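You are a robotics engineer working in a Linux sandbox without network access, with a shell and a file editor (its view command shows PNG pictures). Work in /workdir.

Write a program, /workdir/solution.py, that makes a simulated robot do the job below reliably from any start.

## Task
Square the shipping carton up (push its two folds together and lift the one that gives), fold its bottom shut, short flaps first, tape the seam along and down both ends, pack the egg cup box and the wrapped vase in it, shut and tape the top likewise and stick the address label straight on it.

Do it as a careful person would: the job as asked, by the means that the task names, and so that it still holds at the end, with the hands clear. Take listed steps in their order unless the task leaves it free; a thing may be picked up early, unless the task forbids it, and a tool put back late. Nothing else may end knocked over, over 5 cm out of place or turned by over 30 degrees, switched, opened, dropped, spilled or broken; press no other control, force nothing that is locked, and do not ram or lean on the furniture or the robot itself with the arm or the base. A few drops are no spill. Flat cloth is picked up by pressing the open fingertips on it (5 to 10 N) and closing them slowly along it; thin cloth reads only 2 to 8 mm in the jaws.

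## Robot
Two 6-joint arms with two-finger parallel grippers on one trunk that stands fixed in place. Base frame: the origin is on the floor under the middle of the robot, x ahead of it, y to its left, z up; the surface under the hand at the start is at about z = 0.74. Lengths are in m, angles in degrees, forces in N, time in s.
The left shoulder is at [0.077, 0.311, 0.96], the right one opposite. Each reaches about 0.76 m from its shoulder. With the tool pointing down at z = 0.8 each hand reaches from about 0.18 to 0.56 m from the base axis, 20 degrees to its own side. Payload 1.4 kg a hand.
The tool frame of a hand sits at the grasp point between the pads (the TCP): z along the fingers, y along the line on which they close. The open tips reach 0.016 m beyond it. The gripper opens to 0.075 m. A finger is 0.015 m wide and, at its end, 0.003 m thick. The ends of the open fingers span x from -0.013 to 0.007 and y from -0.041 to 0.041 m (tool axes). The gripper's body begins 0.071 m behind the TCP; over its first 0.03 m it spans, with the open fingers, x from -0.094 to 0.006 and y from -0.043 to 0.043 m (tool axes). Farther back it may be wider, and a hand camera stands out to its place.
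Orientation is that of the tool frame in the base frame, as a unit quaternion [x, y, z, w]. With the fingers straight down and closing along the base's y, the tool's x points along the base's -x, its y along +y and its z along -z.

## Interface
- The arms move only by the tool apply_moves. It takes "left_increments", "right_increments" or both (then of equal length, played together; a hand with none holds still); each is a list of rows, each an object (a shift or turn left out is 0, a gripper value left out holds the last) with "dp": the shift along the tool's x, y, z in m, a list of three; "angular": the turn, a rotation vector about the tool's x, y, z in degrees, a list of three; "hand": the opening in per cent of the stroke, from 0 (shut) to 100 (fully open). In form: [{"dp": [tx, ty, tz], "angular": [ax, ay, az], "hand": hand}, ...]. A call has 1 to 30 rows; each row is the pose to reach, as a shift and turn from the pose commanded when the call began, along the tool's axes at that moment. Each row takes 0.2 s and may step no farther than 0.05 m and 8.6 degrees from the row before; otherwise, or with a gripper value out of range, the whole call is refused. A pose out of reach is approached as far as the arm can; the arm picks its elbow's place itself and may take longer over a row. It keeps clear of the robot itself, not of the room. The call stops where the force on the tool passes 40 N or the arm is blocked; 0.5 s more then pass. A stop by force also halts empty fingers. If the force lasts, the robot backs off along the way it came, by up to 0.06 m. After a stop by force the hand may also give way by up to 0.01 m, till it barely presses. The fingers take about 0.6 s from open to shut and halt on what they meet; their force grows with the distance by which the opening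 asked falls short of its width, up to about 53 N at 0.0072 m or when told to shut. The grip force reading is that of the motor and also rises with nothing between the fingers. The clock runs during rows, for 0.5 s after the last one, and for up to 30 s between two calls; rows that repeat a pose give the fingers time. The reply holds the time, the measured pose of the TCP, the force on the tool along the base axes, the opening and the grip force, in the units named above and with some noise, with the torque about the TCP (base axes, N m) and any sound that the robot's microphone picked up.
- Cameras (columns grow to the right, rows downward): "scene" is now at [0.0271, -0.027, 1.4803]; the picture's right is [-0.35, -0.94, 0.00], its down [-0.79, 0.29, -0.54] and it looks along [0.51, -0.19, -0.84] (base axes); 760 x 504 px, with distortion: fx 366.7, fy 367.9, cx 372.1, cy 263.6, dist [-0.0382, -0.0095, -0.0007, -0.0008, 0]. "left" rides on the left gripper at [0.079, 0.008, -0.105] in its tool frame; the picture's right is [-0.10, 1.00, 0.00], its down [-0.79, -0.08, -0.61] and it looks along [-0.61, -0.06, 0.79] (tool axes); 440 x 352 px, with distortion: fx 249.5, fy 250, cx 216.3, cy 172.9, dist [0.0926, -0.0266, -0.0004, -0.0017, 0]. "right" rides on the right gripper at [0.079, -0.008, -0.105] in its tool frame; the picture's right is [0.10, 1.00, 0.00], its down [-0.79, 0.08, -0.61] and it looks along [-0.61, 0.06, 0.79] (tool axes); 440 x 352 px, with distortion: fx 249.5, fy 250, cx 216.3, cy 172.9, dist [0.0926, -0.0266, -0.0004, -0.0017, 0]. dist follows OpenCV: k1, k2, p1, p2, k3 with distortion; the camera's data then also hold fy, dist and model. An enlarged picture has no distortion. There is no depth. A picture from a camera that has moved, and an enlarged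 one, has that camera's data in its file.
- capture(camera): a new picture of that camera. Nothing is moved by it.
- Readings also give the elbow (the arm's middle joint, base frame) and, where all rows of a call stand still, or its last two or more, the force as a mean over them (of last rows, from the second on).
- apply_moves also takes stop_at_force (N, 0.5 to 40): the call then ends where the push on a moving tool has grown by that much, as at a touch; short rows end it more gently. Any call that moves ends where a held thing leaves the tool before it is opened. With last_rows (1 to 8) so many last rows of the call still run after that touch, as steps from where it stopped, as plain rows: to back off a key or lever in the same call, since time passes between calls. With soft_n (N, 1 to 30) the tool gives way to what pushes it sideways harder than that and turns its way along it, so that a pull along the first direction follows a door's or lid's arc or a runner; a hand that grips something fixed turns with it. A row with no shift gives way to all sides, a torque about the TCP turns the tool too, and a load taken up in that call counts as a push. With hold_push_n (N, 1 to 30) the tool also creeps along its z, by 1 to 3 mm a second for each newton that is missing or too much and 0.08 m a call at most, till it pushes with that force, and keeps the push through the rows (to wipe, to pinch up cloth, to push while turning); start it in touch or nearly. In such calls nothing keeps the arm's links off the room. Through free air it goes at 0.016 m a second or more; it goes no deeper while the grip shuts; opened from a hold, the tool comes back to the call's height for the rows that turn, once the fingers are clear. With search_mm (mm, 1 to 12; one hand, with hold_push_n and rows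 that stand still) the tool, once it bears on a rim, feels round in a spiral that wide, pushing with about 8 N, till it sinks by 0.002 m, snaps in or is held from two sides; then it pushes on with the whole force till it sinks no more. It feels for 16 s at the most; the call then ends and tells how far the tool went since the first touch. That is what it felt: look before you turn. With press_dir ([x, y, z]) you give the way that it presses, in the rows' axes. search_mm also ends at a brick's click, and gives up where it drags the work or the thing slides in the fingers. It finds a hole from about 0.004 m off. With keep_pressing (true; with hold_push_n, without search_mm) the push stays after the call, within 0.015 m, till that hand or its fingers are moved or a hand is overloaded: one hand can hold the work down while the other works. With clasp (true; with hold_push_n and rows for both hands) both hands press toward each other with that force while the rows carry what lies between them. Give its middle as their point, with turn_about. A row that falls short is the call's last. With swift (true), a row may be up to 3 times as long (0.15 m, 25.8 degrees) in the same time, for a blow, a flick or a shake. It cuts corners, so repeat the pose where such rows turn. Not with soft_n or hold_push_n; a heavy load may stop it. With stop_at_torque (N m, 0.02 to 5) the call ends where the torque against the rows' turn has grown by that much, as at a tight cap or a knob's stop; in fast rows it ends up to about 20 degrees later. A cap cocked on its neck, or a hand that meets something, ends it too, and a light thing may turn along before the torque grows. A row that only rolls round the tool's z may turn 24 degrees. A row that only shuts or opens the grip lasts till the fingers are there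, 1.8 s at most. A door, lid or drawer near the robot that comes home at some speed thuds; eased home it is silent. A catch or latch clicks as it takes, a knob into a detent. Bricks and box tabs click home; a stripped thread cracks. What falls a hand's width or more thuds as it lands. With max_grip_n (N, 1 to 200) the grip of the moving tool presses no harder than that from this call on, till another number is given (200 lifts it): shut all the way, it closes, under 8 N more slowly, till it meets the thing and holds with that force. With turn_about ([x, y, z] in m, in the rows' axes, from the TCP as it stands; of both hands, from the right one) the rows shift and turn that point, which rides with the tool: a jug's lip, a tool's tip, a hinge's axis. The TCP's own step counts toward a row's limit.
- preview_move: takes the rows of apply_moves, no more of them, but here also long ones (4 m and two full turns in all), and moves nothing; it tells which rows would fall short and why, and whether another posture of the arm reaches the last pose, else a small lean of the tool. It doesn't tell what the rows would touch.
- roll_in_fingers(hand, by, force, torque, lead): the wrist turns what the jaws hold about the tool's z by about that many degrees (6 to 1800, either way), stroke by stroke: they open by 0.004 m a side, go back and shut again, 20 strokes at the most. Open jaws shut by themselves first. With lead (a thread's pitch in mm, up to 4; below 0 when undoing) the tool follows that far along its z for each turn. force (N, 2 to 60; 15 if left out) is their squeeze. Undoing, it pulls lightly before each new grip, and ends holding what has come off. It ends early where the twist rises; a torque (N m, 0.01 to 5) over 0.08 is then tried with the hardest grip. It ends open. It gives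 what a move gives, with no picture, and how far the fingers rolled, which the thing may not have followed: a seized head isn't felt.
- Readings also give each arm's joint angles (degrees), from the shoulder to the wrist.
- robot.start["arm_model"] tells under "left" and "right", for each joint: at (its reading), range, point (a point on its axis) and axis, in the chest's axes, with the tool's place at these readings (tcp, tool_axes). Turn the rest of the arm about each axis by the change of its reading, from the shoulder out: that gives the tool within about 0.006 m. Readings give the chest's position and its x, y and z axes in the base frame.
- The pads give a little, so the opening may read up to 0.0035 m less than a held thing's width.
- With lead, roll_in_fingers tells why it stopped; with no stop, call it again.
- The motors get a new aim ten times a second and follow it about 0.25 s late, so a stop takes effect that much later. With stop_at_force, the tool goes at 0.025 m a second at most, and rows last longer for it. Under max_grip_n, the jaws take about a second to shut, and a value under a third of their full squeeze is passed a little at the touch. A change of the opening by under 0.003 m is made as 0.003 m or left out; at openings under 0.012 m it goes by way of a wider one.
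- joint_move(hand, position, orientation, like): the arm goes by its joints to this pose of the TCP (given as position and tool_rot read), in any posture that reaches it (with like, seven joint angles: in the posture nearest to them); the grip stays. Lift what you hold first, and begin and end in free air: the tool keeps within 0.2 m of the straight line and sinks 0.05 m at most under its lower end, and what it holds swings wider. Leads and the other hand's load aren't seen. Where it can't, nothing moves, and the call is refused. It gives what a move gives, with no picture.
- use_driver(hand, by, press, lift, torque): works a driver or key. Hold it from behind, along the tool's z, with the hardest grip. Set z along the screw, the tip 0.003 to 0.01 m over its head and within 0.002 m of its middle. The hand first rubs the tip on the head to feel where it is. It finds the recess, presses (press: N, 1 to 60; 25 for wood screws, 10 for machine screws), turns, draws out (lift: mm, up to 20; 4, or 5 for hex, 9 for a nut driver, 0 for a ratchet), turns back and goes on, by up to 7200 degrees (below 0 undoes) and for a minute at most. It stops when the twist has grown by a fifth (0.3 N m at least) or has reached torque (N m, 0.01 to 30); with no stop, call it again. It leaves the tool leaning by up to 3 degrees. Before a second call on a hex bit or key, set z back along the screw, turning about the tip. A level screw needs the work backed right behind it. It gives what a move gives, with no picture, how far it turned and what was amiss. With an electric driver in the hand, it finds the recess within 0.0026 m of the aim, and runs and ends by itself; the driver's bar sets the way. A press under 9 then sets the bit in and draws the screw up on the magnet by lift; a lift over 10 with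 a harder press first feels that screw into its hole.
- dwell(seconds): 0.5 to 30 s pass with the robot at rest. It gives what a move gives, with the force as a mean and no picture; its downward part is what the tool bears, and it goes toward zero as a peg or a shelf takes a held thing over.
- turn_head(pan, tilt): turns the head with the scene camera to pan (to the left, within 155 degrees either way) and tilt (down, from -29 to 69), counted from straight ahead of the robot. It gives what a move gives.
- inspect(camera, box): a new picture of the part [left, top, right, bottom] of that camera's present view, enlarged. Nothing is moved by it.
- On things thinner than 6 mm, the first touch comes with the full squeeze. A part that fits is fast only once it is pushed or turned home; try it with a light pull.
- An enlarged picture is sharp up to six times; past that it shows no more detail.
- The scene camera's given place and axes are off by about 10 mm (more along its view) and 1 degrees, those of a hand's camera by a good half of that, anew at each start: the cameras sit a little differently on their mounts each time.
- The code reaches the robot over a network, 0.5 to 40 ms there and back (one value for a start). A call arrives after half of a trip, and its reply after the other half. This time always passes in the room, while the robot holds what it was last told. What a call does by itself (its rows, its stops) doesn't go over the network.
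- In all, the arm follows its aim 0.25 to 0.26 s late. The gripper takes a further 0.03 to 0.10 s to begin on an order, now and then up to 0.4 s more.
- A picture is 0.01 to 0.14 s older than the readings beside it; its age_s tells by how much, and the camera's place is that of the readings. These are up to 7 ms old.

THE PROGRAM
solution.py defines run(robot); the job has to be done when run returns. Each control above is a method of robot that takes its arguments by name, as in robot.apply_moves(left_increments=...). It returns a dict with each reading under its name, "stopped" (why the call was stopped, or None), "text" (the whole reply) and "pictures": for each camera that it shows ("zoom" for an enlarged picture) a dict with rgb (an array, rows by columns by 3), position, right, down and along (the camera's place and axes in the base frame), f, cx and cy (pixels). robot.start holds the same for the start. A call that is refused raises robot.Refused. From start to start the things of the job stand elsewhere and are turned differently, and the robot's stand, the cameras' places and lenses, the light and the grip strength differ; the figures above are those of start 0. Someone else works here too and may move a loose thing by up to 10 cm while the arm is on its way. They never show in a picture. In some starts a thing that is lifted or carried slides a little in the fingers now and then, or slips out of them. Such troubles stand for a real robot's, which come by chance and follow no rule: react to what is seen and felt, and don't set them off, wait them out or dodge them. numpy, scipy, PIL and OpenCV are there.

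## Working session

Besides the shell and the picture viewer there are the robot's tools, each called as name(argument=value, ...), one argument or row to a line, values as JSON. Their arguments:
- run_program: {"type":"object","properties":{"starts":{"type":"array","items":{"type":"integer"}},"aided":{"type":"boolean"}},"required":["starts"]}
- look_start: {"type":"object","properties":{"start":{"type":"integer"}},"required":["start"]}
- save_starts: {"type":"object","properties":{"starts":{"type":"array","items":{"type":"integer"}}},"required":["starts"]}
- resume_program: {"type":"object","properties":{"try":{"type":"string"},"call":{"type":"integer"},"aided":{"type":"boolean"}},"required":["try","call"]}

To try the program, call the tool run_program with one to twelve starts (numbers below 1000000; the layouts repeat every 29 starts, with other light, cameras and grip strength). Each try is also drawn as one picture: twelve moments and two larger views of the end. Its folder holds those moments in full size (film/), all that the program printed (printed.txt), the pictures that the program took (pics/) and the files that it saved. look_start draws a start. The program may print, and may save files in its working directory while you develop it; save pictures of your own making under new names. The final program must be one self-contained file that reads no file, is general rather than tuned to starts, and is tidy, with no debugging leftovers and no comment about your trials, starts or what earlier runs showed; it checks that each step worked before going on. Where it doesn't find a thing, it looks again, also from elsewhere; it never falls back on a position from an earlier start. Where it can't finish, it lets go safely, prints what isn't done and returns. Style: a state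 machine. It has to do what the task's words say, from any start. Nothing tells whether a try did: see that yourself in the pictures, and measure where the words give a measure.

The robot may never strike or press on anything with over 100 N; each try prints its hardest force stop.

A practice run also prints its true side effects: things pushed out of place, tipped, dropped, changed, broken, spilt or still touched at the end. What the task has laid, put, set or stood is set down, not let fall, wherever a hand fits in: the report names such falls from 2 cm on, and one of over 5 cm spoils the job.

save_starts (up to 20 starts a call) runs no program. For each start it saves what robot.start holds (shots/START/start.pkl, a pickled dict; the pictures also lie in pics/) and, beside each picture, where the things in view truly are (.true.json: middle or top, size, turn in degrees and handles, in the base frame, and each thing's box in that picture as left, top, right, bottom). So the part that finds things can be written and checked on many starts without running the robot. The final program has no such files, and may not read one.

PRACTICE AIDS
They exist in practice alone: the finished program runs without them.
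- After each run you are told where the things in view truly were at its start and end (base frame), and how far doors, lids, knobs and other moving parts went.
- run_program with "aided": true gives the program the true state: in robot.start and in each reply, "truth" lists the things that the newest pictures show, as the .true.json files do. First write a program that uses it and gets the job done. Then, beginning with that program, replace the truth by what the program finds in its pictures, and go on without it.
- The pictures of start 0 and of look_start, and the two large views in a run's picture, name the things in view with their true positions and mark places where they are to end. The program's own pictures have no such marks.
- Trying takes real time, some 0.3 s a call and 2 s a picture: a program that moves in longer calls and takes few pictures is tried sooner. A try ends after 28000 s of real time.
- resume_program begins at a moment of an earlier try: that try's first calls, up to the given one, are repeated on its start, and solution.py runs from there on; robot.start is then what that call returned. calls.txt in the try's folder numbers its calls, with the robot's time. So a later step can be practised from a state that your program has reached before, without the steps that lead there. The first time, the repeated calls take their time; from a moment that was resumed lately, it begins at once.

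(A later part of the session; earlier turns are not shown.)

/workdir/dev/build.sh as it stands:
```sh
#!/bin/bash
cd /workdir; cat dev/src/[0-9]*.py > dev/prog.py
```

```bash
cd /workdir/dev/src; cat 70_tape.py 80_label.py 90_job.py
```

```text
# ------------------------------------------------------------------------------- skills: taping

def lower_tip(width):
    return np.array([0, -width / 2, 0.016])


def at_handle(gun, tilt=42, lean=0):
    """The open hand across the gun's handle, its lower fingertip down by the table."""
    axes = frame(cos(lean) * (sin(tilt) * gun.ey - cos(tilt) * Z) + sin(lean) * gun.ex, x=-gun.ex)
    point = gun.at(0.095, 0.016 + 0.014 * sin(tilt), 0.013 - 0.014 * cos(tilt) + 0.008 * abs(sin(lean)))
    return Goal(point, axes, OPEN, at=lower_tip(OPEN))


def can_lift(arm, gun, room=5):
    goal = at_handle(gun)
    return arm.room(goal.point, goal.axes, goal.at) >= room


def grip_handle(rig, gun, goal, force):
    arm = rig.right

    def short_of(back, up):
        return {arm: Goal(goal.point - back * gun.ey + up * Z, goal.axes, OPEN, at=goal.at)}

    rig.fly({arm: Goal([0.5, -0.38, 0.98], aim(0, 45), OPEN)}, short_of(0.07, 0.085))
    rig.move(short_of(0.03, 0.02), speed=0.1)
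    rig.settle(arm)
    rig.track(short_of(0.022, 0.004), short_of(0.01, 0.001), short_of(0, 0), tries=2, within=0.003, speed=0.04)
    rig.move(*[{arm: Goal(goal.point, width=width, push=-3 * Z, at=lower_tip(width))}
               for width in (0.066, 0.057, 0.048, 0.042)], speed=0.02)
    rig.jaws(arm, 0, force)
    if not 0.016 < arm.width < 0.048:
        raise Trouble("the fingers missed the tape gun's handle")


def leave_handle(rig, gun):
    arm = rig.right
    point = arm.aimed(lower_tip(0.04)) + 0.002 * Z
    rig.move(*[{arm: Goal(point, width=width, at=lower_tip(width))} for width in (0.045, 0.055, 0.065, OPEN)],
             speed=0.03, max_grip_n=200)
    rig.move(*[{arm: Goal(arm.aimed() - back * gun.ey + up * Z)}
               for back, up in ((0.025, 0.008), (0.065, 0.08), (0.16, 0.18))], speed=0.1)
    rig.rest(arm)


def slide_gun(rig, gun, to):
    """Take the handle lightly, with a hand as flat as the reach needs, and slide the gun to `to`."""
    arm = rig.right
    for tilt, lean in itertools.product(range(42, 76, 3), (0, 10, -10, 20, -20)):
        start, end = at_handle(gun, tilt, lean), at_handle(to, tilt, lean)
        if all(arm.room(goal.point, goal.axes, goal.at) >= 4 for goal in (start, end)):
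            break
    else:
        raise Trouble("the tape gun is out of reach")
    grip_handle(rig, gun, start, 5)
    rig.go(arm, end.point, end.axes, push=1.3 * unit(end.point - start.point) - Z, at=lower_tip(0.042), speed=0.05)
    rig.go(arm)
    leave_handle(rig, to)


def lift_gun(rig, gun):
    arm = rig.right
    grip_handle(rig, gun, at_handle(gun), 200)
    start = arm.aimed()
    arm.weight, arm.weight_at = 3.7, np.array([0.085, -0.018, 0.005])
    rig.go(arm, start + 0.07 * Z - 0.025 * gun.ey, speed=0.06)
    rig.go(arm, start + 0.15 * Z - 0.07 * gun.ey, speed=0.08)
    rig.fly({arm: Goal([0.5, -0.25, 1.05], aim(40, 0))})
    if not 0.016 < arm.width < 0.03:
        raise Trouble("the tape gun does not sit in the hand")


def lay_gun(rig, held, place):
    """Stand the gun on the edge of its roll, let it sink onto its side and let go."""
    arm = rig.right
    goal = at_handle(place)
    end = goal.point - goal.axes @ lower_tip(0.042) + (held.values[0] - HeldGun.OUT) * place.ex
    while arm.room(end, goal.axes) < 3:
        end = end + 0.005 * unit((arm.base - end) * (1, 1, 0))
    rig.relax()
    rig.fly({arm: Goal([0.45, -0.3, 1.08], aim(30, 0))}, {arm: Goal(end + 0.14 * Z - 0.07 * place.ey, goal.axes)})
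    rig.settle(arm)
    rig.go(arm, end + 0.085 * Z - 0.04 * place.ey, speed=0.06)
    rig.settle(arm)
    rig.go(arm, end + 0.062 * Z - 0.04 * place.ey, speed=0.03)
    arm.weight = 0
    arm.relax()
    rig.go(arm, push=Z)
    rig.jaws(arm, 0, force=6)
    rig.go(arm, end + 0.03 * Z - 0.015 * place.ey, push=0.5 * Z, speed=0.03)
    rig.go(arm, end, speed=0.03)
    leave_handle(rig, place)


class Taping:
    """Rolls tape up the carton's far end, along the seam and down the near end, feeling for the edges.

    The left hand holds the long flaps down, first ahead of the roller and then behind it.
    """

    RADIUS = 0.0125

    def __init__(self, rig, box, held):
        self.rig, self.box, self.held = rig, box, held

    def roller(self, along, up, lean=0, ahead=0.0, down=0.0):
        """The roller's axle along the seam and above it, the gun leaning ahead and pushing."""
        box = self.box
        return {self.rig.right: Goal(box.at(along, 0, box.high + 0.001 + up),
                                     aim(box.yaw + 90, 0, -lean) @ self.held.swing.T,
                                     push=-ahead * box.ex - down * Z, at=self.held.roller)}

    def where(self):
        offset = self.rig.right.at(self.held.roller) - self.box.at(up=self.box.high + 0.001)
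        return offset @ self.box.ex, offset[2]

    def roll(self, *legs, speed=0.03):
        self.rig.track(*legs, speed=speed, turn=20, bearing=True)

    def hold(self, along, across, axes, width):
        rig, arm, point = self.rig, self.rig.left, self.box.at(along, across, self.box.high + 0.003)
        for up in (0.075, 0.04):
            rig.go(arm, point + up * Z, axes, width, at=TIP)
            rig.settle(arm)
        rig.move({arm: Goal(point + 0.015 * Z, at=TIP)}, {arm: Goal(point, push=-14 * Z, at=TIP)}, speed=0.04)

    def unhold(self):
        arm = self.rig.left
        self.rig.move({arm: Goal(at=TIP)}, {arm: Goal(arm.aimed() + 0.04 * Z)})
        arm.relax()

    def approach(self):
        self.hold(-0.05, 0, aim(self.box.yaw, 50), 0.045)
        self.rig.move(self.roller(0.155, 0.04), by_joints=True)
        self.rig.settle(self.rig.right)

    def up_the_end(self):
        rig, depth = self.rig, 0.048
        rig.track(self.roller(0.145, -depth), speed=0.08)
        rig.settle(rig.right)
        rig.move(self.roller(0.1155, -depth), self.roller(0.1155, -depth, 0, 4), speed=0.03)
        self.roll(self.roller(self.where()[0], -depth, 0, 4.5))
        wall = self.where()[0]
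        if abs(wall - 0.1155) > 0.025:
            raise Trouble("the roller does not find the carton's end")
        for up in (-0.036, -0.024, *np.arange(-0.012, 0.045, 0.005)):
            self.roll(self.roller(wall, up, 0, 4.5))
            if self.where()[0] < wall - 0.008:
                break
        else:
            raise Trouble("the roller does not find the carton's edge")
        along, up = self.where()
        along, up = min(along, wall - 0.028), max(up, self.RADIUS)
        rig.move(self.roller(along, up), self.roller(along - 0.003, up, 0, 0, 3),
                 self.roller(along - 0.008, up, 0, 0, 7), speed=0.03)
        self.roll(*[self.roller(step, up, 0, 0, 7) for step in np.linspace(along - 0.008, 0.015, 4)[1:]], speed=0.04)

    def along_the_seam(self):
        box, axes, up = self.box, aim(self.box.yaw - 33, 40), self.where()[1]
        self.unhold()
        self.rig.go(self.rig.left, box.at(0.04, 0.2, box.high + 0.06), axes, 0, at=TIP)
        self.roll(*[self.roller(along, up, lean, 0, 7)
                    for along, lean in ((-0.01, 12), (-0.035, 25), (-0.06, 38), (-0.083, 50))], speed=0.04)
        self.hold(0.055, 0.01, axes, 0)

    def down_the_end(self):
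        rig = self.rig
        edge, top = self.where()
        rig.move(self.roller(edge, top, 55, 0, 4))
        for along in np.arange(edge - 0.006, -0.16, -0.006):
            self.roll(self.roller(along, top, 55, 0, 4))
            if self.where()[1] < top - 0.009:
                break
        along = self.where()[0] - 0.003
        rig.move(self.roller(along, top - 0.02, 55, 0, 2), self.roller(along, top - 0.03, 55, -1, 1),
                 self.roller(along, top - 0.033, 55, -4.5), speed=0.03)
        along, up = self.where()
        if up > top - 0.02:
            raise Trouble("the roller does not get over the carton's edge")
        self.roll(*[self.roller(along, step, 58, -5)
                    for step in np.linspace(up, top - self.RADIUS - 0.072, 5)[1:]])

    def cut(self):
        """Lean the gun back till its blade takes the tape, and lift both hands off."""
        rig, (along, up) = self.rig, self.where()
        bias = rig.right.bias
        rig.heard("snap")
        for lean in (50, 44, 38, 32, 25, 18):
            self.roll(self.roller(along, up, lean, -5))
            if rig.heard("snap"):
                break
        rig.right.bias = bias
        rig.move(self.roller(along, up, lean), self.roller(along - 0.04, up + 0.01, lean), speed=0.04)
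        self.unhold()
        rig.go(rig.left, rig.left.aimed() + 0.15 * Y + 0.04 * Z)
        rig.rest(rig.left)
        rig.move(self.roller(along - 0.04, 0.06, 20), speed=0.1)


# ---------------------------------------------------------------------------- skills: the label

PINCH = 0.014
FIRST_CREASE = np.array([0, 0, 0.016 - PINCH + Label.STRIP])


def under_label(width):
    """The point of the lower finger on which the label's edge lies."""
    return np.array([0, -width / 2, 0.016 - PINCH])


def raised(far_end, place, angle):
    """Where the crease beside the fingers is, with the label's far end down and the rest raised."""
    return far_end - 2 * Label.STRIP * (cos(angle) * place.ex - sin(angle) * Z)


def peel_label(rig, label):
    """Lift the label's overhanging end with one finger, pinch it and peel the rest off the feeder."""
    arm, width = rig.right, 0.042
    crease = label.centre - Label.STRIP / 2 * label.ex

    def edge(angle, slack=0.0):
        return crease - (Label.STRIP - slack) * (cos(angle) * label.ex - sin(angle) * Z)

    for pitch in range(40, 80, 5):
        axes = aim(label.yaw, pitch, 90)
        if min(arm.room(edge(0) + up * Z - 0.015 * label.ex, axes) for up in (0, 0.09)) > 5:
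            break
    rig.fly({arm: Goal(edge(0) + 0.09 * Z, axes, width, at=under_label(width))})
    rig.go(arm, edge(0) - 0.022 * label.ex + 0.02 * Z, at=under_label(width))
    rig.settle(arm)
    rig.track(*[{arm: Goal(edge(0) - back * label.ex - 0.005 * Z, at=under_label(width))} for back in (0.02, 0)],
              speed=0.04)
    rig.settle(arm, within=0.002)
    rig.track(*[{arm: Goal(edge(pitch * part), at=under_label(width))} for part in (0.33, 0.66, 0.9)], speed=0.03)
    rig.move(*[{arm: Goal(edge(pitch * 0.9), width=width, at=under_label(width))} for width in (0.03, 0.02, 0.01, 0)],
             speed=0.02, max_grip_n=20)
    rig.wait(1)
    far_end = label.centre + (Label.LENGTH / 2 + 0.004) * label.ex
    rig.move(*[{arm: Goal(raised(far_end, label, angle), at=FIRST_CREASE)} for angle in (15, 30, 45)], speed=0.04)
    rig.go(arm, arm.aimed() + 0.06 * Z, speed=0.08)


def lay_label(rig, place):
    """Lay the label down from its far end on, pin it with the left hand and let go of it."""
    left, right = rig.arms
    far_end = place.centre + Label.LENGTH / 2 * place.ex

    def lowered(angle, up=0.0):
        return {right: Goal(raised(far_end, place, angle) + up * Z, aim(place.yaw, 35, 90), at=FIRST_CREASE)}

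    rig.move(lowered(45, 0.06), by_joints=True)
    rig.track(lowered(45, 0.012), speed=0.06)
    rig.settle(right, within=0.002)
    rig.track(lowered(45), lowered(30, -0.002), lowered(15, -0.004), lowered(0, -0.003), speed=0.03)
    press_on(rig, place, 0.035)
    tip = right.aimed(TIP)
    rig.move(*[{right: Goal(tip, width=width, at=lower_tip(width))} for width in (0.008, 0.016, 0.024)],
             speed=0.03, max_grip_n=200)
    rig.go(right, right.aimed() - 0.035 * place.ex + 0.005 * Z, speed=0.03)
    rig.go(right, right.aimed() - 0.02 * place.ex + 0.08 * Z)
    right.relax()
    rig.rest(right)
    for along in (0, -0.04):
        press_on(rig, place, along)
    rig.move({left: Goal(at=TIP)}, {left: Goal(left.aimed() + 0.05 * Z)})
    rig.rest(left)


def press_on(rig, place, along):
    arm, point = rig.left, place.centre + along * place.ex
    rig.go(arm, arm.aimed() + 0.015 * Z)
    rig.fly({arm: Goal(point + 0.03 * Z, aim(place.yaw - 55, 55), 0, at=TIP)})
    rig.settle(arm)
    rig.move({arm: Goal(point, at=TIP)}, {arm: Goal(point, push=-6 * Z, at=TIP)}, speed=0.04)


# ----------------------------------------------------------------------------- the state machine

class State(enum.Enum):
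    SURVEY = "find the things"
    CLEAR = "move the wares out of the way"
    OPEN_UP = "push the carton open"
    SQUARE = "square the carton"
    STAND_UP = "stand the carton up"
    FOLD_SHORT = "fold the short flaps"
    FOLD_LONG = "fold the long flaps"
    TAKE_GUN = "take the tape gun"
    TAPE = "tape the seam"
    LAY_GUN = "lay the tape gun down"
    TURN_OVER = "turn the carton over"
    PACK = "pack the wares"
    LABEL = "stick the label on"
    TIDY = "put the tape gun back"
    DONE = "done"


class Job:
    """One method for each state: it looks, acts, checks the outcome and names the next state."""

    VISITS = 5
    PARKING = ((0.31, 0.58, 40), (0.42, 0.49, 40))

    def __init__(self, robot):
        self.rig = Rig(robot)
        self.eyes = Eyes(self.rig)
        self.state, self.visits = State.SURVEY, collections.Counter()
        self.bottom_up = True
        self.parked = {}

    def step(self):
        self.visits[self.state, self.bottom_up] += 1
        try:
            self.state = getattr(self, self.state.name.lower())()
        except Trouble as trouble:
            print(f"Trouble while trying to {self.state.value}: {trouble}.")
            self.recover()

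    def tries(self):
        return self.visits[self.state, self.bottom_up]

    def recover(self):
        self.rig.withdraw(*self.rig.arms)

    def survey(self):
        rig, eyes = self.rig, self.eyes
        rig.aside()
        if not calibrate(rig, eyes, eyes.find_flat()) and self.tries() < 2:
            return State.SURVEY
        rig.aside()
        self.tube = eyes.find_flat()
        eyes.note_backdrop(self.tube)
        self.gun_home = eyes.find_gun()
        self.feeder_edge = eyes.find_label().feeder_corners()[:, 1].max()
        return State.CLEAR

    def clear(self):
        rig, eyes = self.rig, self.eyes
        rig.aside(rig.left)
        items = [eyes.find_item(ware) for ware in (EGG_BOX, VASE) if ware not in self.parked]
        item = min(items, key=lambda item: norm(item.point - rig.left.base))
        place = Item(item.ware, *self.PARKING[len(self.parked)])
        grasp = take_hold(rig, eyes, item, plan_grasp)
        if not grasp.firm:
            draw_nearer(rig)
            return State.CLEAR
        lift(rig, grasp)
        set_down(rig, grasp, place)
        seen = eyes.item_under(rig.left, place)
        if not seen or norm(seen.point - place.point) > 0.03:
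            raise Trouble(f"the {item.ware.name} is not where it was laid")
        self.parked[item.ware] = seen
        return State.CLEAR if len(items) > 1 else State.OPEN_UP

    def open_up(self):
        rig, eyes = self.rig, self.eyes
        rig.rest()
        to = np.array([0.41, max(0.08, self.feeder_edge + 0.237), TABLE])
        for _ in range(8):
            flat = eyes.find_flat()
            turn, far = wrap(-90 - flat.yaw), norm(to - flat.centre)
            if abs(turn) < 4 and far < 0.015:
                break
            drag_flat(rig, flat, to, 0 if far > 0.04 and abs(turn) > 25 else np.clip(turn, -45, 45))
        else:
            raise Trouble("the carton will not be drawn into place")
        if not pop_open(rig, flat, (50, 56, 44)[(self.tries() - 1) % 3]):
            return State.OPEN_UP
        self.tube = Tube(*flat.at(-0.014)[:2], flat.yaw, 55)
        return State.SQUARE

    def square(self):
        rig, eyes = self.rig, self.eyes
        self.tube = eyes.find_tube(self.tube)
        if self.tube.angle > 80:
            return State.STAND_UP
        to = Tube(self.tube.point[0], max(0.125, self.feeder_edge + 0.29), -90, self.tube.angle)
        if self.tube.point[1] > to.point[1] + 0.03:
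            shove(rig, self.tube, to)
            self.tube = eyes.find_tube(to)
        set_square(rig, self.tube, 25)
        self.tube = Tube(*self.tube.at(-0.012)[:2], self.tube.yaw, 88)
        return State.SQUARE

    def stand_up(self):
        self.box = Box(0.42, 0, -90, Box.ON_FLAPS, self.tube.angle - 90)
        stand_up(self.rig, self.tube, self.box)
        return State.FOLD_SHORT

    def bring(self, place, slide, *more):
        """Slide the standing carton to this place, unless it is there."""
        for _ in range(3):
            self.box = self.eyes.find_box(self.box)
            if self.box.near(place, 0.02, 7):
                return
            before, self.box = self.box, self.box.changed(place)
            slide(self.rig, before, place, *more)
        self.box = self.eyes.find_box(self.box)

    def fold_short(self):
        self.bring(Placed(0.42, 0.01, -90), swivel)
        reached = fold_short_flaps(self.rig, self.box, 15)
        self.box = self.box.changed(flaps=(90, 90, 0, 0))
        return State.FOLD_LONG if reached > 125 else State.FOLD_SHORT

    def fold_long(self):
        self.bring(Placed(0.42, 0.03, -33), swivel)
        short = fold_long_flaps(self.rig, self.box, 10)
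        self.box = self.box.changed(flaps=(90, 90, 53, 53))
        return State.TAKE_GUN if short < 0.02 else State.FOLD_LONG

    def take_gun(self):
        rig, eyes = self.rig, self.eyes
        self.box = eyes.find_box(self.box)
        rig.aside(rig.right)
        self.gun = eyes.find_gun()
        rig.rest(rig.right)
        if not can_lift(rig.right, self.gun):
            way = unit((rig.right.base - self.gun.at(0.095)) * (1, 1, 0))
            turn = np.clip(wrap(yaw_of(way) + 90 - self.gun.yaw), -10, 10)
            nearer = (Gun(*(self.gun.at(0.095) + far * way - 0.095 * heading(self.gun.yaw + turn))[:2],
                          self.gun.yaw + turn) for far in np.arange(0.01, 0.3, 0.005))
            slide_gun(rig, self.gun, next(gun for gun in nearer if can_lift(rig.right, gun, 14)))
            return State.TAKE_GUN
        lift_gun(rig, self.gun)
        self.held = HeldGun()
        return State.TAPE

    def tape(self):
        taping = Taping(self.rig, self.box, self.held)
        taping.approach()
        self.held = taping.held = self.eyes.gun_in_hand(self.rig.right, self.held) or self.held
        taping.up_the_end()
        taping.along_the_seam()
        taping.down_the_end()
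        taping.cut()
        self.box = self.box.changed(flaps=(90, 90, 90, 90))
        return State.LAY_GUN

    def lay_gun(self):
        lay_gun(self.rig, self.held, self.gun)
        return State.TURN_OVER if self.bottom_up else State.LABEL

    def turn_over(self):
        self.bring(Placed(0.425, 0.14, 18), swing, 3)
        turn_over(self.rig, self.box)
        self.box = Box(*self.box.point[:2], self.box.yaw, Box.ON_BOTTOM)
        self.bottom_up = False
        return State.PACK

    def pack(self):
        rig, eyes = self.rig, self.eyes
        self.box = eyes.find_box(self.box)
        ware = list(self.parked)[-1]
        grasp = take_hold(rig, eyes, self.parked[ware], packing_grasp)
        lift(rig, grasp)
        lay_in(rig, grasp, self.box, -1 if len(self.parked) > 1 else 1)
        del self.parked[ware]
        return State.PACK if self.parked else State.FOLD_SHORT

    def label(self):
        rig, eyes = self.rig, self.eyes
        self.bring(Placed(0.45, 0.02, 22), swing, 4.5)
        rig.aside(rig.right)
        label = eyes.find_label()
        rig.rest(rig.right)
        peel_label(rig, label)
        place = Label(*self.box.at(0, -0.02)[:2], self.box.yaw, self.box.high + 0.001)
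        lay_label(rig, place)
        print(vars(eyes.measure_label(place)))
        return State.TIDY

    def tidy(self):
        rig = self.rig
        rig.aside(rig.right)
        gun = self.eyes.find_gun()
        rig.rest(rig.right)
        if norm(gun.centre - self.gun_home.centre) < 0.03 and abs(wrap(gun.yaw - self.gun_home.yaw)) < 20:
            return State.DONE
        slide_gun(rig, gun, self.gun_home)
        return State.TIDY


def run(robot):
    job = Job(robot)
    while job.state is not State.DONE and job.tries() < Job.VISITS:
        job.step()
```

```bash
cd /workdir; echo '{"snap":{},"visits":3,"film":1}' > dev/cfg.json; dev/build.sh; cat solution.py; cat dev/harness.py; cat dev/pics.py dev/ms.sh; cat tmp/d1.py; cat dev/drytest.py
```

```text
import sys
sys.path.insert(0,'/workdir/dev')
def run(robot):
    import exp
    exp.run(robot)
import pickle, json, numpy as np, cv2, os, glob
np.set_printoptions(precision=3,suppress=True,linewidth=170)
class Proxy:
    "counts calls, keeps the newest truth, records replies"
    def __init__(s,robot,n=0):
        s.r=robot; s.n=n; s.truth={}; s.start=robot.start; s.Refused=robot.Refused; s.replay=getattr(robot,'replay',0) is True
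        s.log=open('log.state','wb') if not s.replay else None; s.take('start',robot.start)
    def take(s,name,r):
        for t in r.get('truth') or []: s.truth[t['name']]=t
        for line in r.get('text','').splitlines():
            if 'heard' in line and line.replace('rip','').strip(' ,')[-1]!=':': print('  ~',s.n,line[:120])
        if s.log:
            k={a:b for a,b in r.items() if a not in('text','arm_model')}
            k['pictures']={c:dict(p,rgb=p['rgb'][::40,::40].copy(),shape=p['rgb'].shape) for c,p in (r.get('pictures') or {}).items()}
            pickle.dump((name,s.n,k),s.log); s.log.flush()
        s.last=r; return r
    def __getattr__(s,name):
        def f(**k):
            s.n+=1
            return s.take(name,getattr(s.r,name)(**k))
        return f
def replies(folder):
    f=open(folder+'/log.state','rb'); out=[]; files=sorted(glob.glob(folder+'/pics/*_zoom.png'),key=lambda n:int(os.path.basename(n).split('_')[0]))
    while True:
        try: name,n,r=pickle.load(f)
        except EOFError: return out
        for c,p in r['pictures'].items():
            if c=='zoom' and name!='start':
                while files:
                    fn=files.pop(0); im=cv2.imread(fn)[:,:,::-1]
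                    if im.shape==p['shape'] and np.abs(im[::40,::40].astype(int)-p['rgb']).mean()<1: p['rgb']=np.ascontiguousarray(im); p['file']=fn; break
                else: return out
            else: p['rgb']=np.zeros(p['shape'],np.uint8)
        out.append((name,n,r))
class Replay:
    replay=True; Refused=KeyError
    def __init__(s,folder): s.all=replies(folder); s.start=s.last=s.all.pop(0)[2]
    def __getattr__(s,name):
        def f(**k):
            if name!='inspect' and s.all[0][0]=='inspect': return dict(s.last,stopped=None)
            while s.all[0][0]!=name: s.last=s.all.pop(0)[2]
            r=s.all.pop(0)[2]
            if name!='inspect': s.last=r
            return r
        return f
"pics.py run cols width callnumbers... : montage of the pictures taken at those calls"
import sys,subprocess,os; sys.path.insert(0,'/workdir/dev')
from harness import *
m={n:r['pictures']['zoom']['file'] for name,n,r in replies('/workdir/runs/'+sys.argv[1]) if name=='inspect'}
fs=[m[int(k)] for k in sys.argv[4:]]
if os.path.exists('/workdir/tmp/c.png'): os.remove('/workdir/tmp/c.png')
subprocess.run(['python3','/workdir/dev/mont.py','/workdir/tmp/c.png',sys.argv[2],sys.argv[3],*fs])
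#!/bin/bash
# ms.sh [cols width [glob]] : montage of the newest run's snaps
cd /workdir; D=$(ls -dt runs/*/ | head -1); rm -f tmp/c.png
python3 dev/mont.py tmp/c.png ${1:-3} ${2:-500} $(ls $D${3:-s[0-9]*.png}) && echo $D
import sys; sys.path.insert(0,'/workdir/dev')
from drytest import *
for y in(0.25,0.285): t(pop_open,Tube(0.42,y,-90),50)
for high in(0.179,0.11):
    print(high)
    t(fold_short_flaps,Box(0.42,0.01,-90,high),1)
    t(swivel,Box(0.42,0.01,-90,high),Placed(0.42,0.03,-33))
    t(fold_long_flaps,Box(0.42,0.03,-33,high),1)
    def tape(r,box,held):
        r.fly({r.right:Goal([0.5,-0.25,1.05],aim(40,0))}); T=Taping(r,box,held); T.approach(); w=T.where
        T.where=lambda:(w()[0]-0.01*(w()[1]>0.01 and w()[0]>0.11),w()[1]-0.01*(w()[0]<-0.112))
        T.up_the_end(); T.along_the_seam(); T.down_the_end(); T.cut()
    for out in(0.084,0.11): t(tape,Box(0.42,0.03,-33,high),HeldGun(out))
t(swing,Box(0.42,0.03,-33,0.179),Placed(0.425,0.14,18),3)
t(turn_over,Box(0.425,0.14,18,0.179))
for side in(1,-1): t(lay_in,Grasp(VASE,15,0,0.015),Box(0.41,0.15,17,0.11),side,width=0.046)
t(swivel,Box(0.41,0.15,17,0.11),Placed(0.42,0.01,-90))
t(swing,Box(0.42,0.03,-33,0.11),Placed(0.45,0.02,22),3)
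for l in((0.32,-0.35,14),(0.514,-0.329,-7),(0.35,-0.25,-32),(0.44,-0.28,32),(0.35,-0.27,-25),(0.49,-0.21,6)): t(peel_label,Label(*l))
t(lay_label,Label(0.457,0.0,22,0.111))
import pickle
for k,(g,l) in pickle.load(open('/workdir/tmp/guns.pkl','rb')).items():
    G=Gun(*g)
    if can_lift(Arm('right'),G): t(lift_gun,G,width=0.022); t(lay_gun,HeldGun(),G,width=0.022)
    else: print(k,'far'); t(slide_gun,G,Gun(G.point[0]-0.07,G.point[1],G.yaw),width=0.03)
"run the skills against an ideal robot, print least joint room per source line"
import sys,traceback,collections; sys.path.insert(0,'/workdir/dev')
import prog
from prog import *
class Fake(Rig):
    def __init__(s):
        s.left,s.right=s.arms=Arm('left'),Arm('right'); s.sounds='snap'; s.rooms=collections.OrderedDict()
        for a in s.arms: a.joints=a.solve(np.array([0.33,0.36*a.side,1.0]),aim(-10*a.side,55)); a.reading=(None,a.joints); a.restart(); a.position,a.axes=a.wanted; a.width=0.004
    def call(s,*a,**k): return {}
    def heard(s,x): return True
    def _send(s,commands,options):
        f=[f for f in traceback.extract_stack() if f.filename.endswith('prog.py') and f.lineno>Path.row.__code__.co_firstlineno+20]
        for a,rows in commands.items():
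            for q,w in rows:
                m=np.r_[q-a.low,a.high-q,q[2]-26]
                if f:
                    k=(f[-1].name,f[-1].lineno,a.name[0]); s.rooms[k]=min(s.rooms.get(k,(99,0)),(round(m.min()),int(m.argmin())%6))
            a.sent=rows[-1][0]; a.position,a.axes=a.wanted; a.joints=a.solve(*a.wanted)
    def report(s,below=8):
        print('  ',[(k,v) for k,v in s.rooms.items() if v[0]<below]); s.rooms.clear()
def t(f,*a,width=0.004):
    r=Fake(); r.left.width=r.right.width=width
    try: f(r,*a)
    except Trouble as e: print('TROUBLE',e,[x.lineno for x in traceback.extract_tb(e.__traceback__)][1:3])
    print(f.__name__,end=''); r.report()
```

run_program(
  starts=[0,15],
  aided=true,
)

```text
start 0: the program crashed; ended at 185 s after 144 calls; force stops 0; side effects: pot carton right is still touched; pot carton left is still touched; picture: runs/097_start0/film.png
truly, at the start (base frame, m): shipping carton middle [0.418, -0.008, 0.742], turned -100.0 degrees; egg cup box middle [0.435, 0.176, 0.763], turned -57.0 degrees; shipping carton inside top [0.372, 0.001, 0.813], turned -100.0 degrees; wrapped vase middle [0.605, 0.137, 0.762], turned 7.0 degrees; address label middle [0.317, -0.351, 0.815], turned -76.0 degrees; shipping carton back bottom flap middle [0.305, -0.129, 0.751], turned to 0.0 degrees (shut 90.0, open 0.0); shipping carton back wall middle [0.393, -0.146, 0.751], turned to 178.0 degrees (shut 90.0, open 0.0); shipping carton front bottom flap middle [0.331, 0.008, 0.742], turned to 0.0 degrees (shut 90.0, open 0.0); shipping carton left bottom flap middle [0.34, 0.037, 0.748], turned to 0.0 degrees (shut 90.0, open 0.0); shipping carton back top flap middle [0.48, -0.162, 0.751], turned to 0.0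 degrees (shut 90.0, open 0.0); label feeder middle [0.342, -0.344, 0.777], turned -76.0 degrees; shipping carton left wall middle [0.424, 0.022, 0.748], turned to 2.0 degrees (shut 90.0, open 0.0); shipping carton front top flap middle [0.506, -0.024, 0.742], turned to 0.0 degrees (shut 90.0, open 0.0); shipping carton left top flap middle [0.507, 0.006, 0.748], turned to 0.0 degrees (shut 90.0, open 0.0); red tape gun middle [0.593, -0.413, 0.769], turned 114.0 degrees
truly, at the end (base frame, m): shipping carton middle [0.495, 0.074, 0.789], turned -67.0 degrees; egg cup box middle [0.312, 0.58, 0.763], turned 40.0 degrees; shipping carton inside top [0.438, 0.088, 0.852], turned -67.0 degrees; wrapped vase middle [0.417, 0.486, 0.762], turned 40.0 degrees; address label middle [0.317, -0.351, 0.815], turned -76.0 degrees; shipping carton right wall middle [0.532, -0.014, 0.908], turned to 55.8 degrees (shut 90.0, open 0.0); shipping carton left wall middle [0.463, 0.152, 0.813], turned to 55.8 degrees (shut 90.0, open 0.0); shipping carton back wall middle [0.5, 0.063, 0.932], turned to 124.2 degrees (shut 90.0, open 0.0); shipping carton right bottom flap middle [0.453, -0.047, 0.908], turned to 0.0 degrees (shut 90.0, open 0.0); shipping carton left bottom flap middle [0.384, 0.119, 0.813], turned to 0.0 degrees (shut 90.0, open 0.0); shipping carton back bottom flap middle [0.418, 0.029, 0.932], turned to 0.0 degrees (shut 90.0, open 0.0); shipping carton right top flap middle [0.61, 0.018, 0.908], turned to -0.0 degrees (shut 90.0, open 0.0); shipping carton left top flap middle [0.541, 0.185, 0.813], turned to -1.2 degrees (shut 90.0, open 0.0); shipping carton front bottom flap middle [0.413, 0.04, 0.789], turned to 0.1 degrees (shut 90.0, open 0.0); shipping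 carton back top flap middle [0.582, 0.097, 0.932], turned to 0.0 degrees (shut 90.0, open 0.0); shipping carton front top flap middle [0.577, 0.109, 0.79], turned to 1.2 degrees (shut 90.0, open 0.0)
truly, parts that move: shipping carton back bottom flap turns from 90 (shut) to 0 (open) degrees: 0 at the start, 0 to 0 on the way, 0 at the end; shipping carton back wall turns from 90 (shut) to 0 (open) degrees: 178 at the start, 60.4 to 178 on the way, 124.2 at the end; shipping carton front bottom flap turns from 90 (shut) to 0 (open) degrees: 0 at the start, 0 to 0.1 on the way, 0.1 at the end; shipping carton left bottom flap turns from 90 (shut) to 0 (open) degrees: 0 at the start, 0 to 0 on the way, 0 at the end; shipping carton back top flap turns from 90 (shut) to 0 (open) degrees: 0 at the start, 0 to 0 on the way, 0 at the end; shipping carton left wall turns from 90 (shut) to 0 (open) degrees: 2 at the start, 2 to 119.6 on the way, 55.8 at the end; shipping carton front top flap turns from 90 (shut) to 0 (open) degrees: 0 at the start, 0 to 5.2 on the way, 1.2 at the end; shipping carton left top flap turns from 90 (shut) to 0 (open) degrees: 0 at the start, -1.4 to 0 on the way, -1.2 at the end
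are the carton: the right hand is held off its way.
 SURVEY@0 CLEAR@39 CLEAR@63 OPEN_UP@81 SQUARE@126 -> SQUARE 144 185s lw=55 front [0.495, 0.074, 0.789] -67/29
Traceback (most recent call last):
  File "/workdir/dev/prog.py", line 1874, in step
    self.state = getattr(self, self.state.name.lower())()
                 ~~~~~~~~~~~~~~~~~~~~~~~~~~~~~~~~~~~~~~^^
  File "/workdir/dev/prog.py", line 1941, in square
    set_square(rig, self.tube, 25)
    ~~~~~~~~~~^^^^^^^^^^^^^^^^^^^^
  File "/workdir/dev/prog.py", line 1398, in set_square
    rig.move(*[{right: fork(angle)} for angle in np.linspace(tube.angle, 118, 6)[1:]], speed=0.08)
    ~~~~~~~~^^^^^^^^^^^^^^^^^^^^^^^^^^^^^^^^^^^^^^^^^^^^^^^^^^^^^^^^^^^^^^^^^^^^^^^^^^^^^^^^^^^^^^
  File "/workdir/dev/exp.py", line 34, in traced
    try: move(self,*legs,**k)
         ~~~~^^^^^^^^^^^^^^^^
  File "/workdir/dev/prog.py", line 338, in move
    raise Trouble(f"the {arm.name} hand is held off its way")
prog.Trouble: the right hand is held off its way

During handling of the above exception, another exception occurred:

Traceback (most recent call last):
  File "solution.py", line 5, in run
    exp.run(robot)
    ~~~~~~~^^^^^^^
  File "/workdir/dev/exp.py", line 75, in run
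    job.step()
    ~~~~~~~~^^
  File "/workdir/dev/prog.py", line 1877, in step
    self.recover()
    ~~~~~~~~~~~~^^
  File "/workdir/dev/prog.py", line 1883, in recover
    self.rig.withdraw(*self.rig.arms)
    ~~~~~~~~~~~~~~~~~^^^^^^^^^^^^^^^^
  File "/workdir/dev/prog.py", line 443, in withdraw
    self.go(arm, point, speed=0.08)
    ~~~~~~~^^^^^^^^^^^^^^^^^^^^^^^^
  File "/workdir/dev/prog.py", line 390, in go
    self.move({arm: Goal(*goal, **more)}, speed=speed, turn=turn)
    ~~~~~~~~~^^^^^^^^^^^^^^^^^^^^^^^^^^^^^^^^^^^^^^^^^^^^^^^^^^^^
  File "/workdir/dev/exp.py", line 34, in traced
    try: move(self,*legs,**k)
         ~~~~^^^^^^^^^^^^^^^^
  File "/workdir/dev/prog.py", line 335, in move
    self._send(self._spread(commands), options)
    ~~~~~~~~~~^^^^^^^^^^^^^^^^^^^^^^^^^^^^^^^^^
  File "/workdir/dev/prog.py", line 386, in _send
    raise Trouble(f"the move was stopped: {stopped}")
prog.Trouble: the move was stopped: stopped in row 4 (right hand): the held thing left the tool; the commanded pose is now the measured one

start 15: the program ran to its end; ended at 443 s after 320 calls; force stops 0; side effects: parcel gun is still touched; picture: runs/097_start15/film.png
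truly, at the start (base frame, m): shipping carton middle [0.42, -0.001, 0.742], turned -103.0 degrees; egg cup box middle [0.478, 0.163, 0.763], turned -175.0 degrees; shipping carton inside top [0.374, 0.01, 0.813], turned -103.0 degrees; wrapped vase middle [0.602, 0.184, 0.762], turned 80.0 degrees; address label middle [0.362, -0.315, 0.815], turned -98.0 degrees; shipping carton back bottom flap middle [0.302, -0.117, 0.751], turned to 0.0 degrees (shut 90.0, open 0.0); shipping carton back wall middle [0.388, -0.137, 0.751], turned to 178.0 degrees (shut 90.0, open 0.0); shipping carton front bottom flap middle [0.334, 0.02, 0.742], turned to 0.0 degrees (shut 90.0, open 0.0); shipping carton left bottom flap middle [0.344, 0.048, 0.748], turned to 0.0 degrees (shut 90.0, open 0.0); shipping carton back top flap middle [0.475, -0.157, 0.751], turned to 0.0 degrees (shut 90.0, open 0.0); shipping carton left wall middle [0.427, 0.029, 0.748], turned to 2.0 degrees (shut 90.0, open 0.0); label feeder middle [0.388, -0.319, 0.777], turned -98.0 degrees; shipping carton front top flap middle [0.507, -0.021, 0.742], turned to 0.0 degrees (shut 90.0, open 0.0); shipping carton left top flap middle [0.51, 0.01, 0.748], turned to 0.0 degrees (shut 90.0, open 0.0); red tape gun middle [0.562, -0.418, 0.769], turned 102.0 degrees
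truly, at the end (base frame, m): shipping carton middle [0.379, -0.032, 0.864], turned -33.0 degrees; egg cup box middle [0.31, 0.575, 0.763], turned -139.0 degrees; wrapped vase middle [0.419, 0.488, 0.762], turned 41.0 degrees; address label middle [0.362, -0.315, 0.815], turned -98.0 degrees; red tape gun middle [0.297, -0.378, 0.951], turned -172.0 degrees; label feeder middle [0.388, -0.319, 0.777], turned -98.0 degrees; shipping carton left wall middle [0.334, 0.082, 0.864], turned to 87.9 degrees (shut 90.0, open 0.0); shipping carton left bottom flap middle [0.364, 0.062, 0.913], turned to 91.0 degrees (shut 90.0, open 0.0); shipping carton back bottom flap middle [0.445, 0.062, 0.939], turned to 53.0 degrees (shut 90.0, open 0.0); shipping carton back wall middle [0.461, 0.086, 0.864], turned to 92.1 degrees (shut 90.0, open 0.0); shipping carton front bottom flap middle [0.394, -0.008, 0.939], turned to 53.1 degrees (shut 90.0, open 0.0); shipping carton left top flap middle [0.334, 0.082, 0.779], turned to -0.0 degrees (shut 90.0, open 0.0); shipping carton right bottom flap middle [0.476, -0.008, 0.914], turned to 88.7 degrees (shut 90.0, open 0.0); shipping carton back top flap middle [0.46, 0.085, 0.775], turned to 1.2 degrees (shut 90.0, open 0.0); shipping carton right wall middle [0.505, -0.028, 0.864], turned to 87.9 degrees (shut 90.0, open 0.0); shipping carton front top flap middle [0.379, -0.031, 0.775], turned to 1.3 degrees (shut 90.0, open 0.0)
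truly, parts that move: shipping carton back bottom flap turns from 90 (shut) to 0 (open) degrees: 0 at the start, -16.2 to 90.4 on the way, 53 at the end; shipping carton back wall turns from 90 (shut) to 0 (open) degrees: 178 at the start, 45 to 178 on the way, 92.1 at the end; shipping carton front bottom flap turns from 90 (shut) to 0 (open) degrees: 0 at the start, -1.9 to 90.4 on the way, 53.1 at the end; shipping carton left bottom flap turns from 90 (shut) to 0 (open) degrees: 0 at the start, 0 to 150.3 on the way, 91 at the end; shipping carton back top flap turns from 90 (shut) to 0 (open) degrees: 0 at the start, -2.5 to 1.2 on the way, 1.2 at the end; shipping carton left wall turns from 90 (shut) to 0 (open) degrees: 2 at the start, 2 to 135.1 on the way, 87.9 at the end; shipping carton front top flap turns from 90 (shut) to 0 (open) degrees: 0 at the start, 0 to 6.8 on the way, 1.3 at the end; shipping carton left top flap turns from 90 (shut) to 0 (open) degrees: 0 at the start, 0 to 0 on the way, -0 at the end
Trouble while trying to square the carton: the move was stopped: stopped in row 8 (right hand): the held thing left the tool; the commanded pose is now the measured one.
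Trouble while trying to take the tape gun: the tape gun does not sit in the hand.
Trouble while trying to take the tape gun: the tape gun is not to be seen.
Trouble while trying to take the tape gun: the tape gun is not to be seen.
 SURVEY@0 CLEAR@39 CLEAR@59 OPEN_UP@82 SQUARE@123 SQUARE@149 SQUARE@176 STAND_UP@179 FOLD_SHORT@194 FOLD_LONG@218 TAKE_GUN@260 TAKE_GUN@283 TAKE_GUN@302 -> TAKE_GUN 320 416s bb=53 fb=53 lb=91 lw=87 rb=88 front [0.379, -0.032, 0.864] -33/90
```

```bash
cd /workdir; sed -n '/== OPEN_UP/,$p' runs/097_start0/trace.txt | cut -c1-200 | tail -45; sed -n '/== SQUARE/,/== STAND/p' runs/097_start15/trace.txt | cut -c1-200
```

```text
99 find_flat ([0.421, 0.239], -91) angle 2 err [-1.0, 0.0] 0.4 lw=2 front [0.421, 0.139, 0.742] -91/0
100 pop_open:1323 | l [0.414,0.271,0.796] d[-7,1,-4] r1 F[-3,0,0] w0.0 | r [0.413,-0.116,0.81] d[-4,0,-2] r1 F[0,0,0] w0.0
101 pop_open:1324 | l [0.415,0.256,0.759] d[-6,0,-1] r1 F[0,0,1] w0.0 | r [0.409,-0.117,0.769] d[-8,0,-3] r1 F[0,0,1] w0.0
102 pop_open:1325 | l [0.424,0.264,0.774] d[3,0,-1] r1 F[-2,-1,1] w0.0 | r [0.419,-0.124,0.779] d[4,0,0] r1 F[-2,0,0] w0.0
103 pop_open:1325 | r [0.419,-0.123,0.779] d[4,1,1] r1 F[0,-1,1] w0.0
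104 pop_open:1325 | r [0.414,-0.124,0.776] d[-2,-1,-3] r0 F[1,0,0] w0.0
105 pop_open:1326 | l [0.424,0.257,0.741] d[4,1,1] r1 F[-2,2,10] w0.0 | r [0.414,-0.118,0.749] d[-3,-2,-3] r0 F[1,0,5] w0.0
106 pop_open:1330 | r [0.414,-0.118,0.749] d[-3,-1,-6] r0 F[1,0,-1] w0.0
107 pop_open:1331 | r [0.414,-0.118,0.749] d[-3,-1,-2] r0 F[-1,0,0] w0.0
108 pop_open:1331 | r [0.417,-0.09,0.753] d[0,-3,3] r0 F[-3,-1,1] w0.0
109 pop_open:1332 | l [0.424,0.256,0.742] d[3,-3,2] r0 F[-2,3,8] w0.0 | r [0.419,-0.083,0.753] d[1,4,2] r1 F[2,-3,1] w0.0
110 pop_open:1333 | l [0.424,0.255,0.742] d[3,-3,2] r1 F[-2,4,8] w0.0 | r [0.414,-0.08,0.785] d[-3,-2,-4] r1 F[2,-5,0] w0.0
111 pop_open:1338 | l [0.423,0.252,0.743] d[2,-6,3] r1 F[0,15,8] w0.0 | r [0.407,-0.076,0.785] d[-11,3,-5] r2 F[1,-18,0] w0.0
112 pop_open:1338 | l [0.423,0.252,0.743] d[2,-6,3] r1 F[-3,15,9] w0.0 | r [0.405,-0.073,0.787] d[-12,5,-2] r3 F[-3,-22,2] w0.0
113 pop_open:1338 | l [0.423,0.252,0.743] d[2,-6,3] r1 F[-2,15,9] w0.0 | r [0.409,-0.068,0.794] d[-9,10,4] r4 F[-3,-21,4] w0.0
114 pop_open:1341 | l [0.424,0.255,0.742] d[4,-4,2] r1 F[0,6,7] w0.0 | r [0.407,-0.045,0.845] d[-10,-5,-1] r2 F[-1,-9,4] w0.0
115 pop_open:1344 | l [0.424,0.257,0.742] d[3,-2,2] r1 F[-1,3,8] w0.0 | r [0.422,-0.021,0.867] d[4,-1,6] r1 F[-2,-7,4] w0.0
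116 pop_open:1344 | l [0.424,0.257,0.741] d[3,-1,1] r1 F[0,2,7] w0.0 | r [0.421,-0.001,0.879] d[3,-3,6] r1 F[-4,-6,5] w0.0
117 pop_open:1344 | l [0.423,0.258,0.741] d[3,-1,1] r0 F[-1,1,8] w0.0 | r [0.421,0.023,0.888] d[3,-2,8] r1 F[-4,-5,7] w0.0
118 pop_open:1344 | l [0.423,0.258,0.741] d[2,-1,1] r1 F[1,0,8] w0.0 | r [0.421,0.061,0.893] d[3,11,10] r2 F[-3,-2,6] w0.0
119 pop_open:1344 | l [0.423,0.259,0.741] d[2,0,1] r1 F[0,-1,8] w0.0 | r [0.422,0.091,0.889] d[3,16,7] r4 F[-3,-2,6] w0.0
120 pop_open:1344 | l [0.422,0.259,0.741] d[2,0,1] r0 F[0,0,7] w0.0 | r [0.421,0.119,0.878] d[2,21,2] r4 F[-1,-1,6] w0.0
121 pop_open:1347 | l [0.424,0.258,0.741] d[3,-1,1] r1 F[3,0,8] w0.0 | r [0.422,-0.023,0.867] d[5,-7,3] r1 F[2,0,2] w0.0
122 pop_open:1351 | l [0.42,0.311,0.778] d[-2,3,-6] r1 F[1,1,-2] w0.0 | r [0.413,-0.057,0.887] d[-2,0,-3] r1 F[2,1,0] w0.0
123 pop_open:1353 | l [0.426,0.341,0.86] d[4,4,-3] r1 F[0,0,0] w0.0 | r [0.416,-0.056,0.94] d[1,2,-1] r1 F[0,0,-1] w0.0
124 pop_open:1354 | l [0.327,0.359,1.002] d[-3,-1,2] r0 F[0,0,2] w0.0 | r [0.331,-0.362,1.003] d[1,-2,3] r1 F[0,0,2] w0.0
== SQUARE 126
127 find_tube ([0.423, 0.256], -90) angle 54 err [-0.0, 0.0] -0.3 lw=54 front [0.423, 0.156, 0.742] -90/0
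128 shove:1365 | l [0.42,0.307,0.839] d[-3,1,-1] r1 F[-2,-1,0] w75.0
129 shove:1366 | l [0.419,0.278,0.758] d[-5,1,0] r1 F[0,0,0] w75.0
130 shove:1367 | l [0.426,0.285,0.771] d[3,0,-1] r1 F[0,0,1] w75.0
131 shove:1368 | l [0.426,0.115,0.761] d[3,-2,3] r1 F[1,0,0] w75.0
132 shove:1369 | l [0.424,0.124,0.774] d[1,-1,2] r1 F[2,0,0] w75.0
133 shove:1370 | l [0.426,0.175,0.797] d[3,0,-3] r1 F[0,0,-1] w75.0
134 shove:1371 | l [0.331,0.359,1.004] d[1,-1,4] r1 F[1,0,0] w75.0
135 find_tube ([0.423, 0.125], -88) angle 40 err [-2.0, 0.0] -0.5 lw=39 front [0.428, 0.025, 0.742] -88/0
136 set_square:1393 | l [0.415,0.169,0.792] d[-7,2,-8] r2 F[0,0,1] w0.0 | r [0.43,-0.186,0.88] d[-2,-3,-6] r2 F[-3,1,0] w44.2
137 set_square:1394 | l [0.417,0.141,0.751] d[-6,1,-4] r2 F[0,0,1] w0.0 | r [0.428,-0.184,0.835] d[-4,-1,-1] r1 F[0,-1,1] w44.2
138 set_square:1395 | l [0.419,0.15,0.767] d[6,1,3] r2 F[0,1,2] w0.0 | r [0.428,-0.197,0.839] d[-1,1,-1] r0 F[-1,0,-1] w44.2
139 set_square:1395 | l [0.413,0.149,0.765] d[0,0,1] r0 F[-1,-1,0] w0.0
140 set_square:1396 | l [0.422,0.138,0.743] d[-1,1,3] r1 F[-4,6,14] w0.0
141 set_square:1397 | r [0.435,-0.124,0.818] d[5,-7,7] r1 F[-1,-6,4] w44.7
142 set_square:1398 | r [0.516,-0.005,0.947] d[89,-13,91] r22 F[0,-18,19] w47.0
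143 recover:1883 | l [0.437,0.165,0.754] d[2,1,2] r0 F[-1,2,2] w0.0
144 recover:1883 | r [0.513,-0.016,0.97] d[0,0,0] r0 F[0,-1,0] w43.8
== SQUARE 123
124 find_tube ([0.413, 0.264], -90) angle 55 err [-0.0, 3.0] 0.5 lw=55 front [0.412, 0.161, 0.742] -91/0
125 shove:1365 | l [0.411,0.313,0.838] d[-3,-1,-2] r1 F[-1,-1,0] w75.0
126 shove:1366 | l [0.407,0.284,0.758] d[-6,0,0] r2 F[0,0,0] w75.0
127 shove:1367 | l [0.415,0.293,0.769] d[2,1,-3] r1 F[0,0,0] w75.0
128 shove:1367 | l [0.411,0.291,0.771] d[-2,-1,-1] r1 F[0,0,0] w75.0
129 shove:1368 | l [0.409,0.115,0.758] d[-4,-2,0] r1 F[1,1,-1] w75.0
130 shove:1369 | l [0.413,0.124,0.772] d[0,-1,0] r1 F[2,0,-1] w75.0
131 shove:1370 | l [0.416,0.175,0.798] d[3,0,-2] r1 F[1,0,-1] w75.0
132 shove:1371 | l [0.332,0.359,1.003] d[2,-1,3] r1 F[2,-1,1] w75.0
133 find_tube ([0.416, 0.116], -91) angle 54 err [-1.0, 1.0] -0.0 lw=53 front [0.415, 0.015, 0.742] -91/0
134 set_square:1393 | l [0.412,0.158,0.797] d[-5,0,-3] r1 F[0,1,1] w0.0 | r [0.411,-0.182,0.918] d[0,-1,-2] r1 F[-1,0,0] w44.4
135 set_square:1394 | l [0.415,0.13,0.755] d[-1,-1,0] r1 F[-1,0,0] w0.0 | r [0.409,-0.181,0.866] d[-1,-1,-3] r1 F[0,0,1] w44.4
136 set_square:1395 | r [0.408,-0.195,0.876] d[1,-1,-1] r0 F[2,-1,-1] w44.4
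137 set_square:1396 | l [0.415,0.13,0.739] d[-1,2,-1] r1 F[-4,6,13] w0.0
138 set_square:1397 | r [0.414,-0.123,0.843] d[3,-5,6] r1 F[-1,-5,4] w44.8
139 set_square:1398 | r [0.411,-0.03,0.873] d[0,0,0] r0 F[0,0,2] w43.6
140 recover:1883 | l [0.447,0.161,0.769] d[19,8,18] r6 F[0,0,-2] w0.0
141 recover:1883 | r [0.408,-0.041,0.885] d[1,0,1] r0 F[0,-1,0] w43.4
142 recover:1883 | l [0.435,0.18,0.806] d[23,7,31] r9 F[2,0,-1] w0.0
143 recover:1883 | r [0.4,-0.06,0.913] d[0,1,-3] r0 F[0,0,-1] w43.4
144 recover:1883 | l [0.417,0.199,0.9] d[15,11,36] r11 F[1,-1,-2] w0.0
145 recover:1883 | r [0.397,-0.071,1.009] d[1,2,-2] r1 F[0,1,0] w43.4
146 recover:1883 | l [0.389,0.216,0.982] d[-2,15,28] r10 F[0,-2,0] w0.0
147 recover:1883 | l [0.323,0.372,1.013] d[-7,12,13] r12 F[0,0,-1] w0.0 | r [0.33,-0.36,1.004] d[0,0,4] r1 F[1,0,1] w43.4
== SQUARE 149
150 find_tube ([0.448, 0.168], -100) angle 60 err [-0.0, 2.0] -0.3 lw=60 front [0.431, 0.068, 0.742] -100/0
151 shove:1365 | l [0.47,0.229,0.878] d[12,11,38] r9 F[-2,0,0] w75.0
152 shove:1366 | l [0.475,0.191,0.797] d[23,3,39] r8 F[-1,0,1] w75.0
153 shove:1367 | l [0.464,0.194,0.78] d[10,-1,9] r3 F[-2,0,0] w75.0
154 shove:1367 | l [0.459,0.197,0.777] d[5,2,6] r1 F[-1,0,1] w75.0
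155 shove:1367 | l [0.453,0.196,0.772] d[0,0,0] r0 F[-1,0,0] w75.0
156 shove:1368 | l [0.445,0.122,0.752] d[-4,5,-6] r1 F[1,1,0] w75.0
157 shove:1369 | l [0.453,0.127,0.77] d[4,2,-1] r1 F[2,1,0] w75.0
158 shove:1369 | l [0.448,0.127,0.77] d[-1,2,-2] r1 F[1,-1,-1] w75.0
159 shove:1370 | l [0.446,0.175,0.799] d[-2,0,-1] r0 F[0,0,-1] w75.0
160 shove:1371 | l [0.32,0.374,1.013] d[-10,14,13] r10 F[2,0,1] w75.0
161 find_tube ([0.45, 0.112], -98) angle 58 err [-1.0, 1.0] -0.3 lw=57 front [0.436, 0.012, 0.742] -98/0
162 set_square:1393 | l [0.466,0.163,0.832] d[10,10,32] r7 F[-2,1,1] w0.0 | r [0.408,-0.179,0.922] d[1,-2,-5] r1 F[-1,-1,1] w43.4
163 set_square:1394 | l [0.465,0.134,0.787] d[13,7,32] r6 F[-1,0,2] w0.0 | r [0.403,-0.177,0.874] d[-4,0,-3] r2 F[1,0,1] w43.4
164 set_square:1395 | l [0.454,0.138,0.777] d[11,1,13] r4 F[-1,0,1] w0.0 | r [0.405,-0.19,0.883] d[3,0,-1] r1 F[1,0,0] w43.4
165 set_square:1395 | l [0.447,0.138,0.767] d[4,1,2] r1 F[-1,1,1] w0.0
166 set_square:1395 | l [0.443,0.137,0.763] d[0,0,-1] r1 F[-1,0,2] w0.0 | r [0.402,-0.19,0.884] d[0,0,-1] r0 F[0,0,0] w43.4
167 set_square:1396 | l [0.452,0.125,0.738] d[1,1,-2] r2 F[-3,6,11] w0.0
168 set_square:1397 | r [0.415,-0.122,0.848] d[-1,-5,5] r1 F[-2,-5,5] w44.0
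169 set_square:1398 | r [0.431,0.001,0.858] d[-2,4,2] r1 F[-2,-2,4] w43.4
170 set_square:1399 | l [0.469,0.242,0.772] d[-2,-10,2] r3 F[0,0,0] w0.0 | r [0.435,0.025,0.839] d[-3,-5,8] r1 F[-2,-4,8] w43.4
171 set_square:1401 | r [0.432,0.024,0.834] d[-6,-5,3] r2 F[-2,-6,24] w43.6
173 set_square:1403 | r [0.42,-0.096,0.922] d[1,1,1] r1 F[2,1,0] w43.4
174 set_square:1405 | l [0.322,0.372,1.016] d[-8,12,16] r12 F[0,0,1] w0.0 | r [0.332,-0.357,1.005] d[2,3,5] r2 F[1,-1,2] w43.4
== SQUARE 176
177 find_tube ([0.444, 0.116], -96) angle 92 err [-1.0, 1.0] -0.8 lw=92 front [0.435, 0.015, 0.742] -95/0
== STAND_UP 179
```

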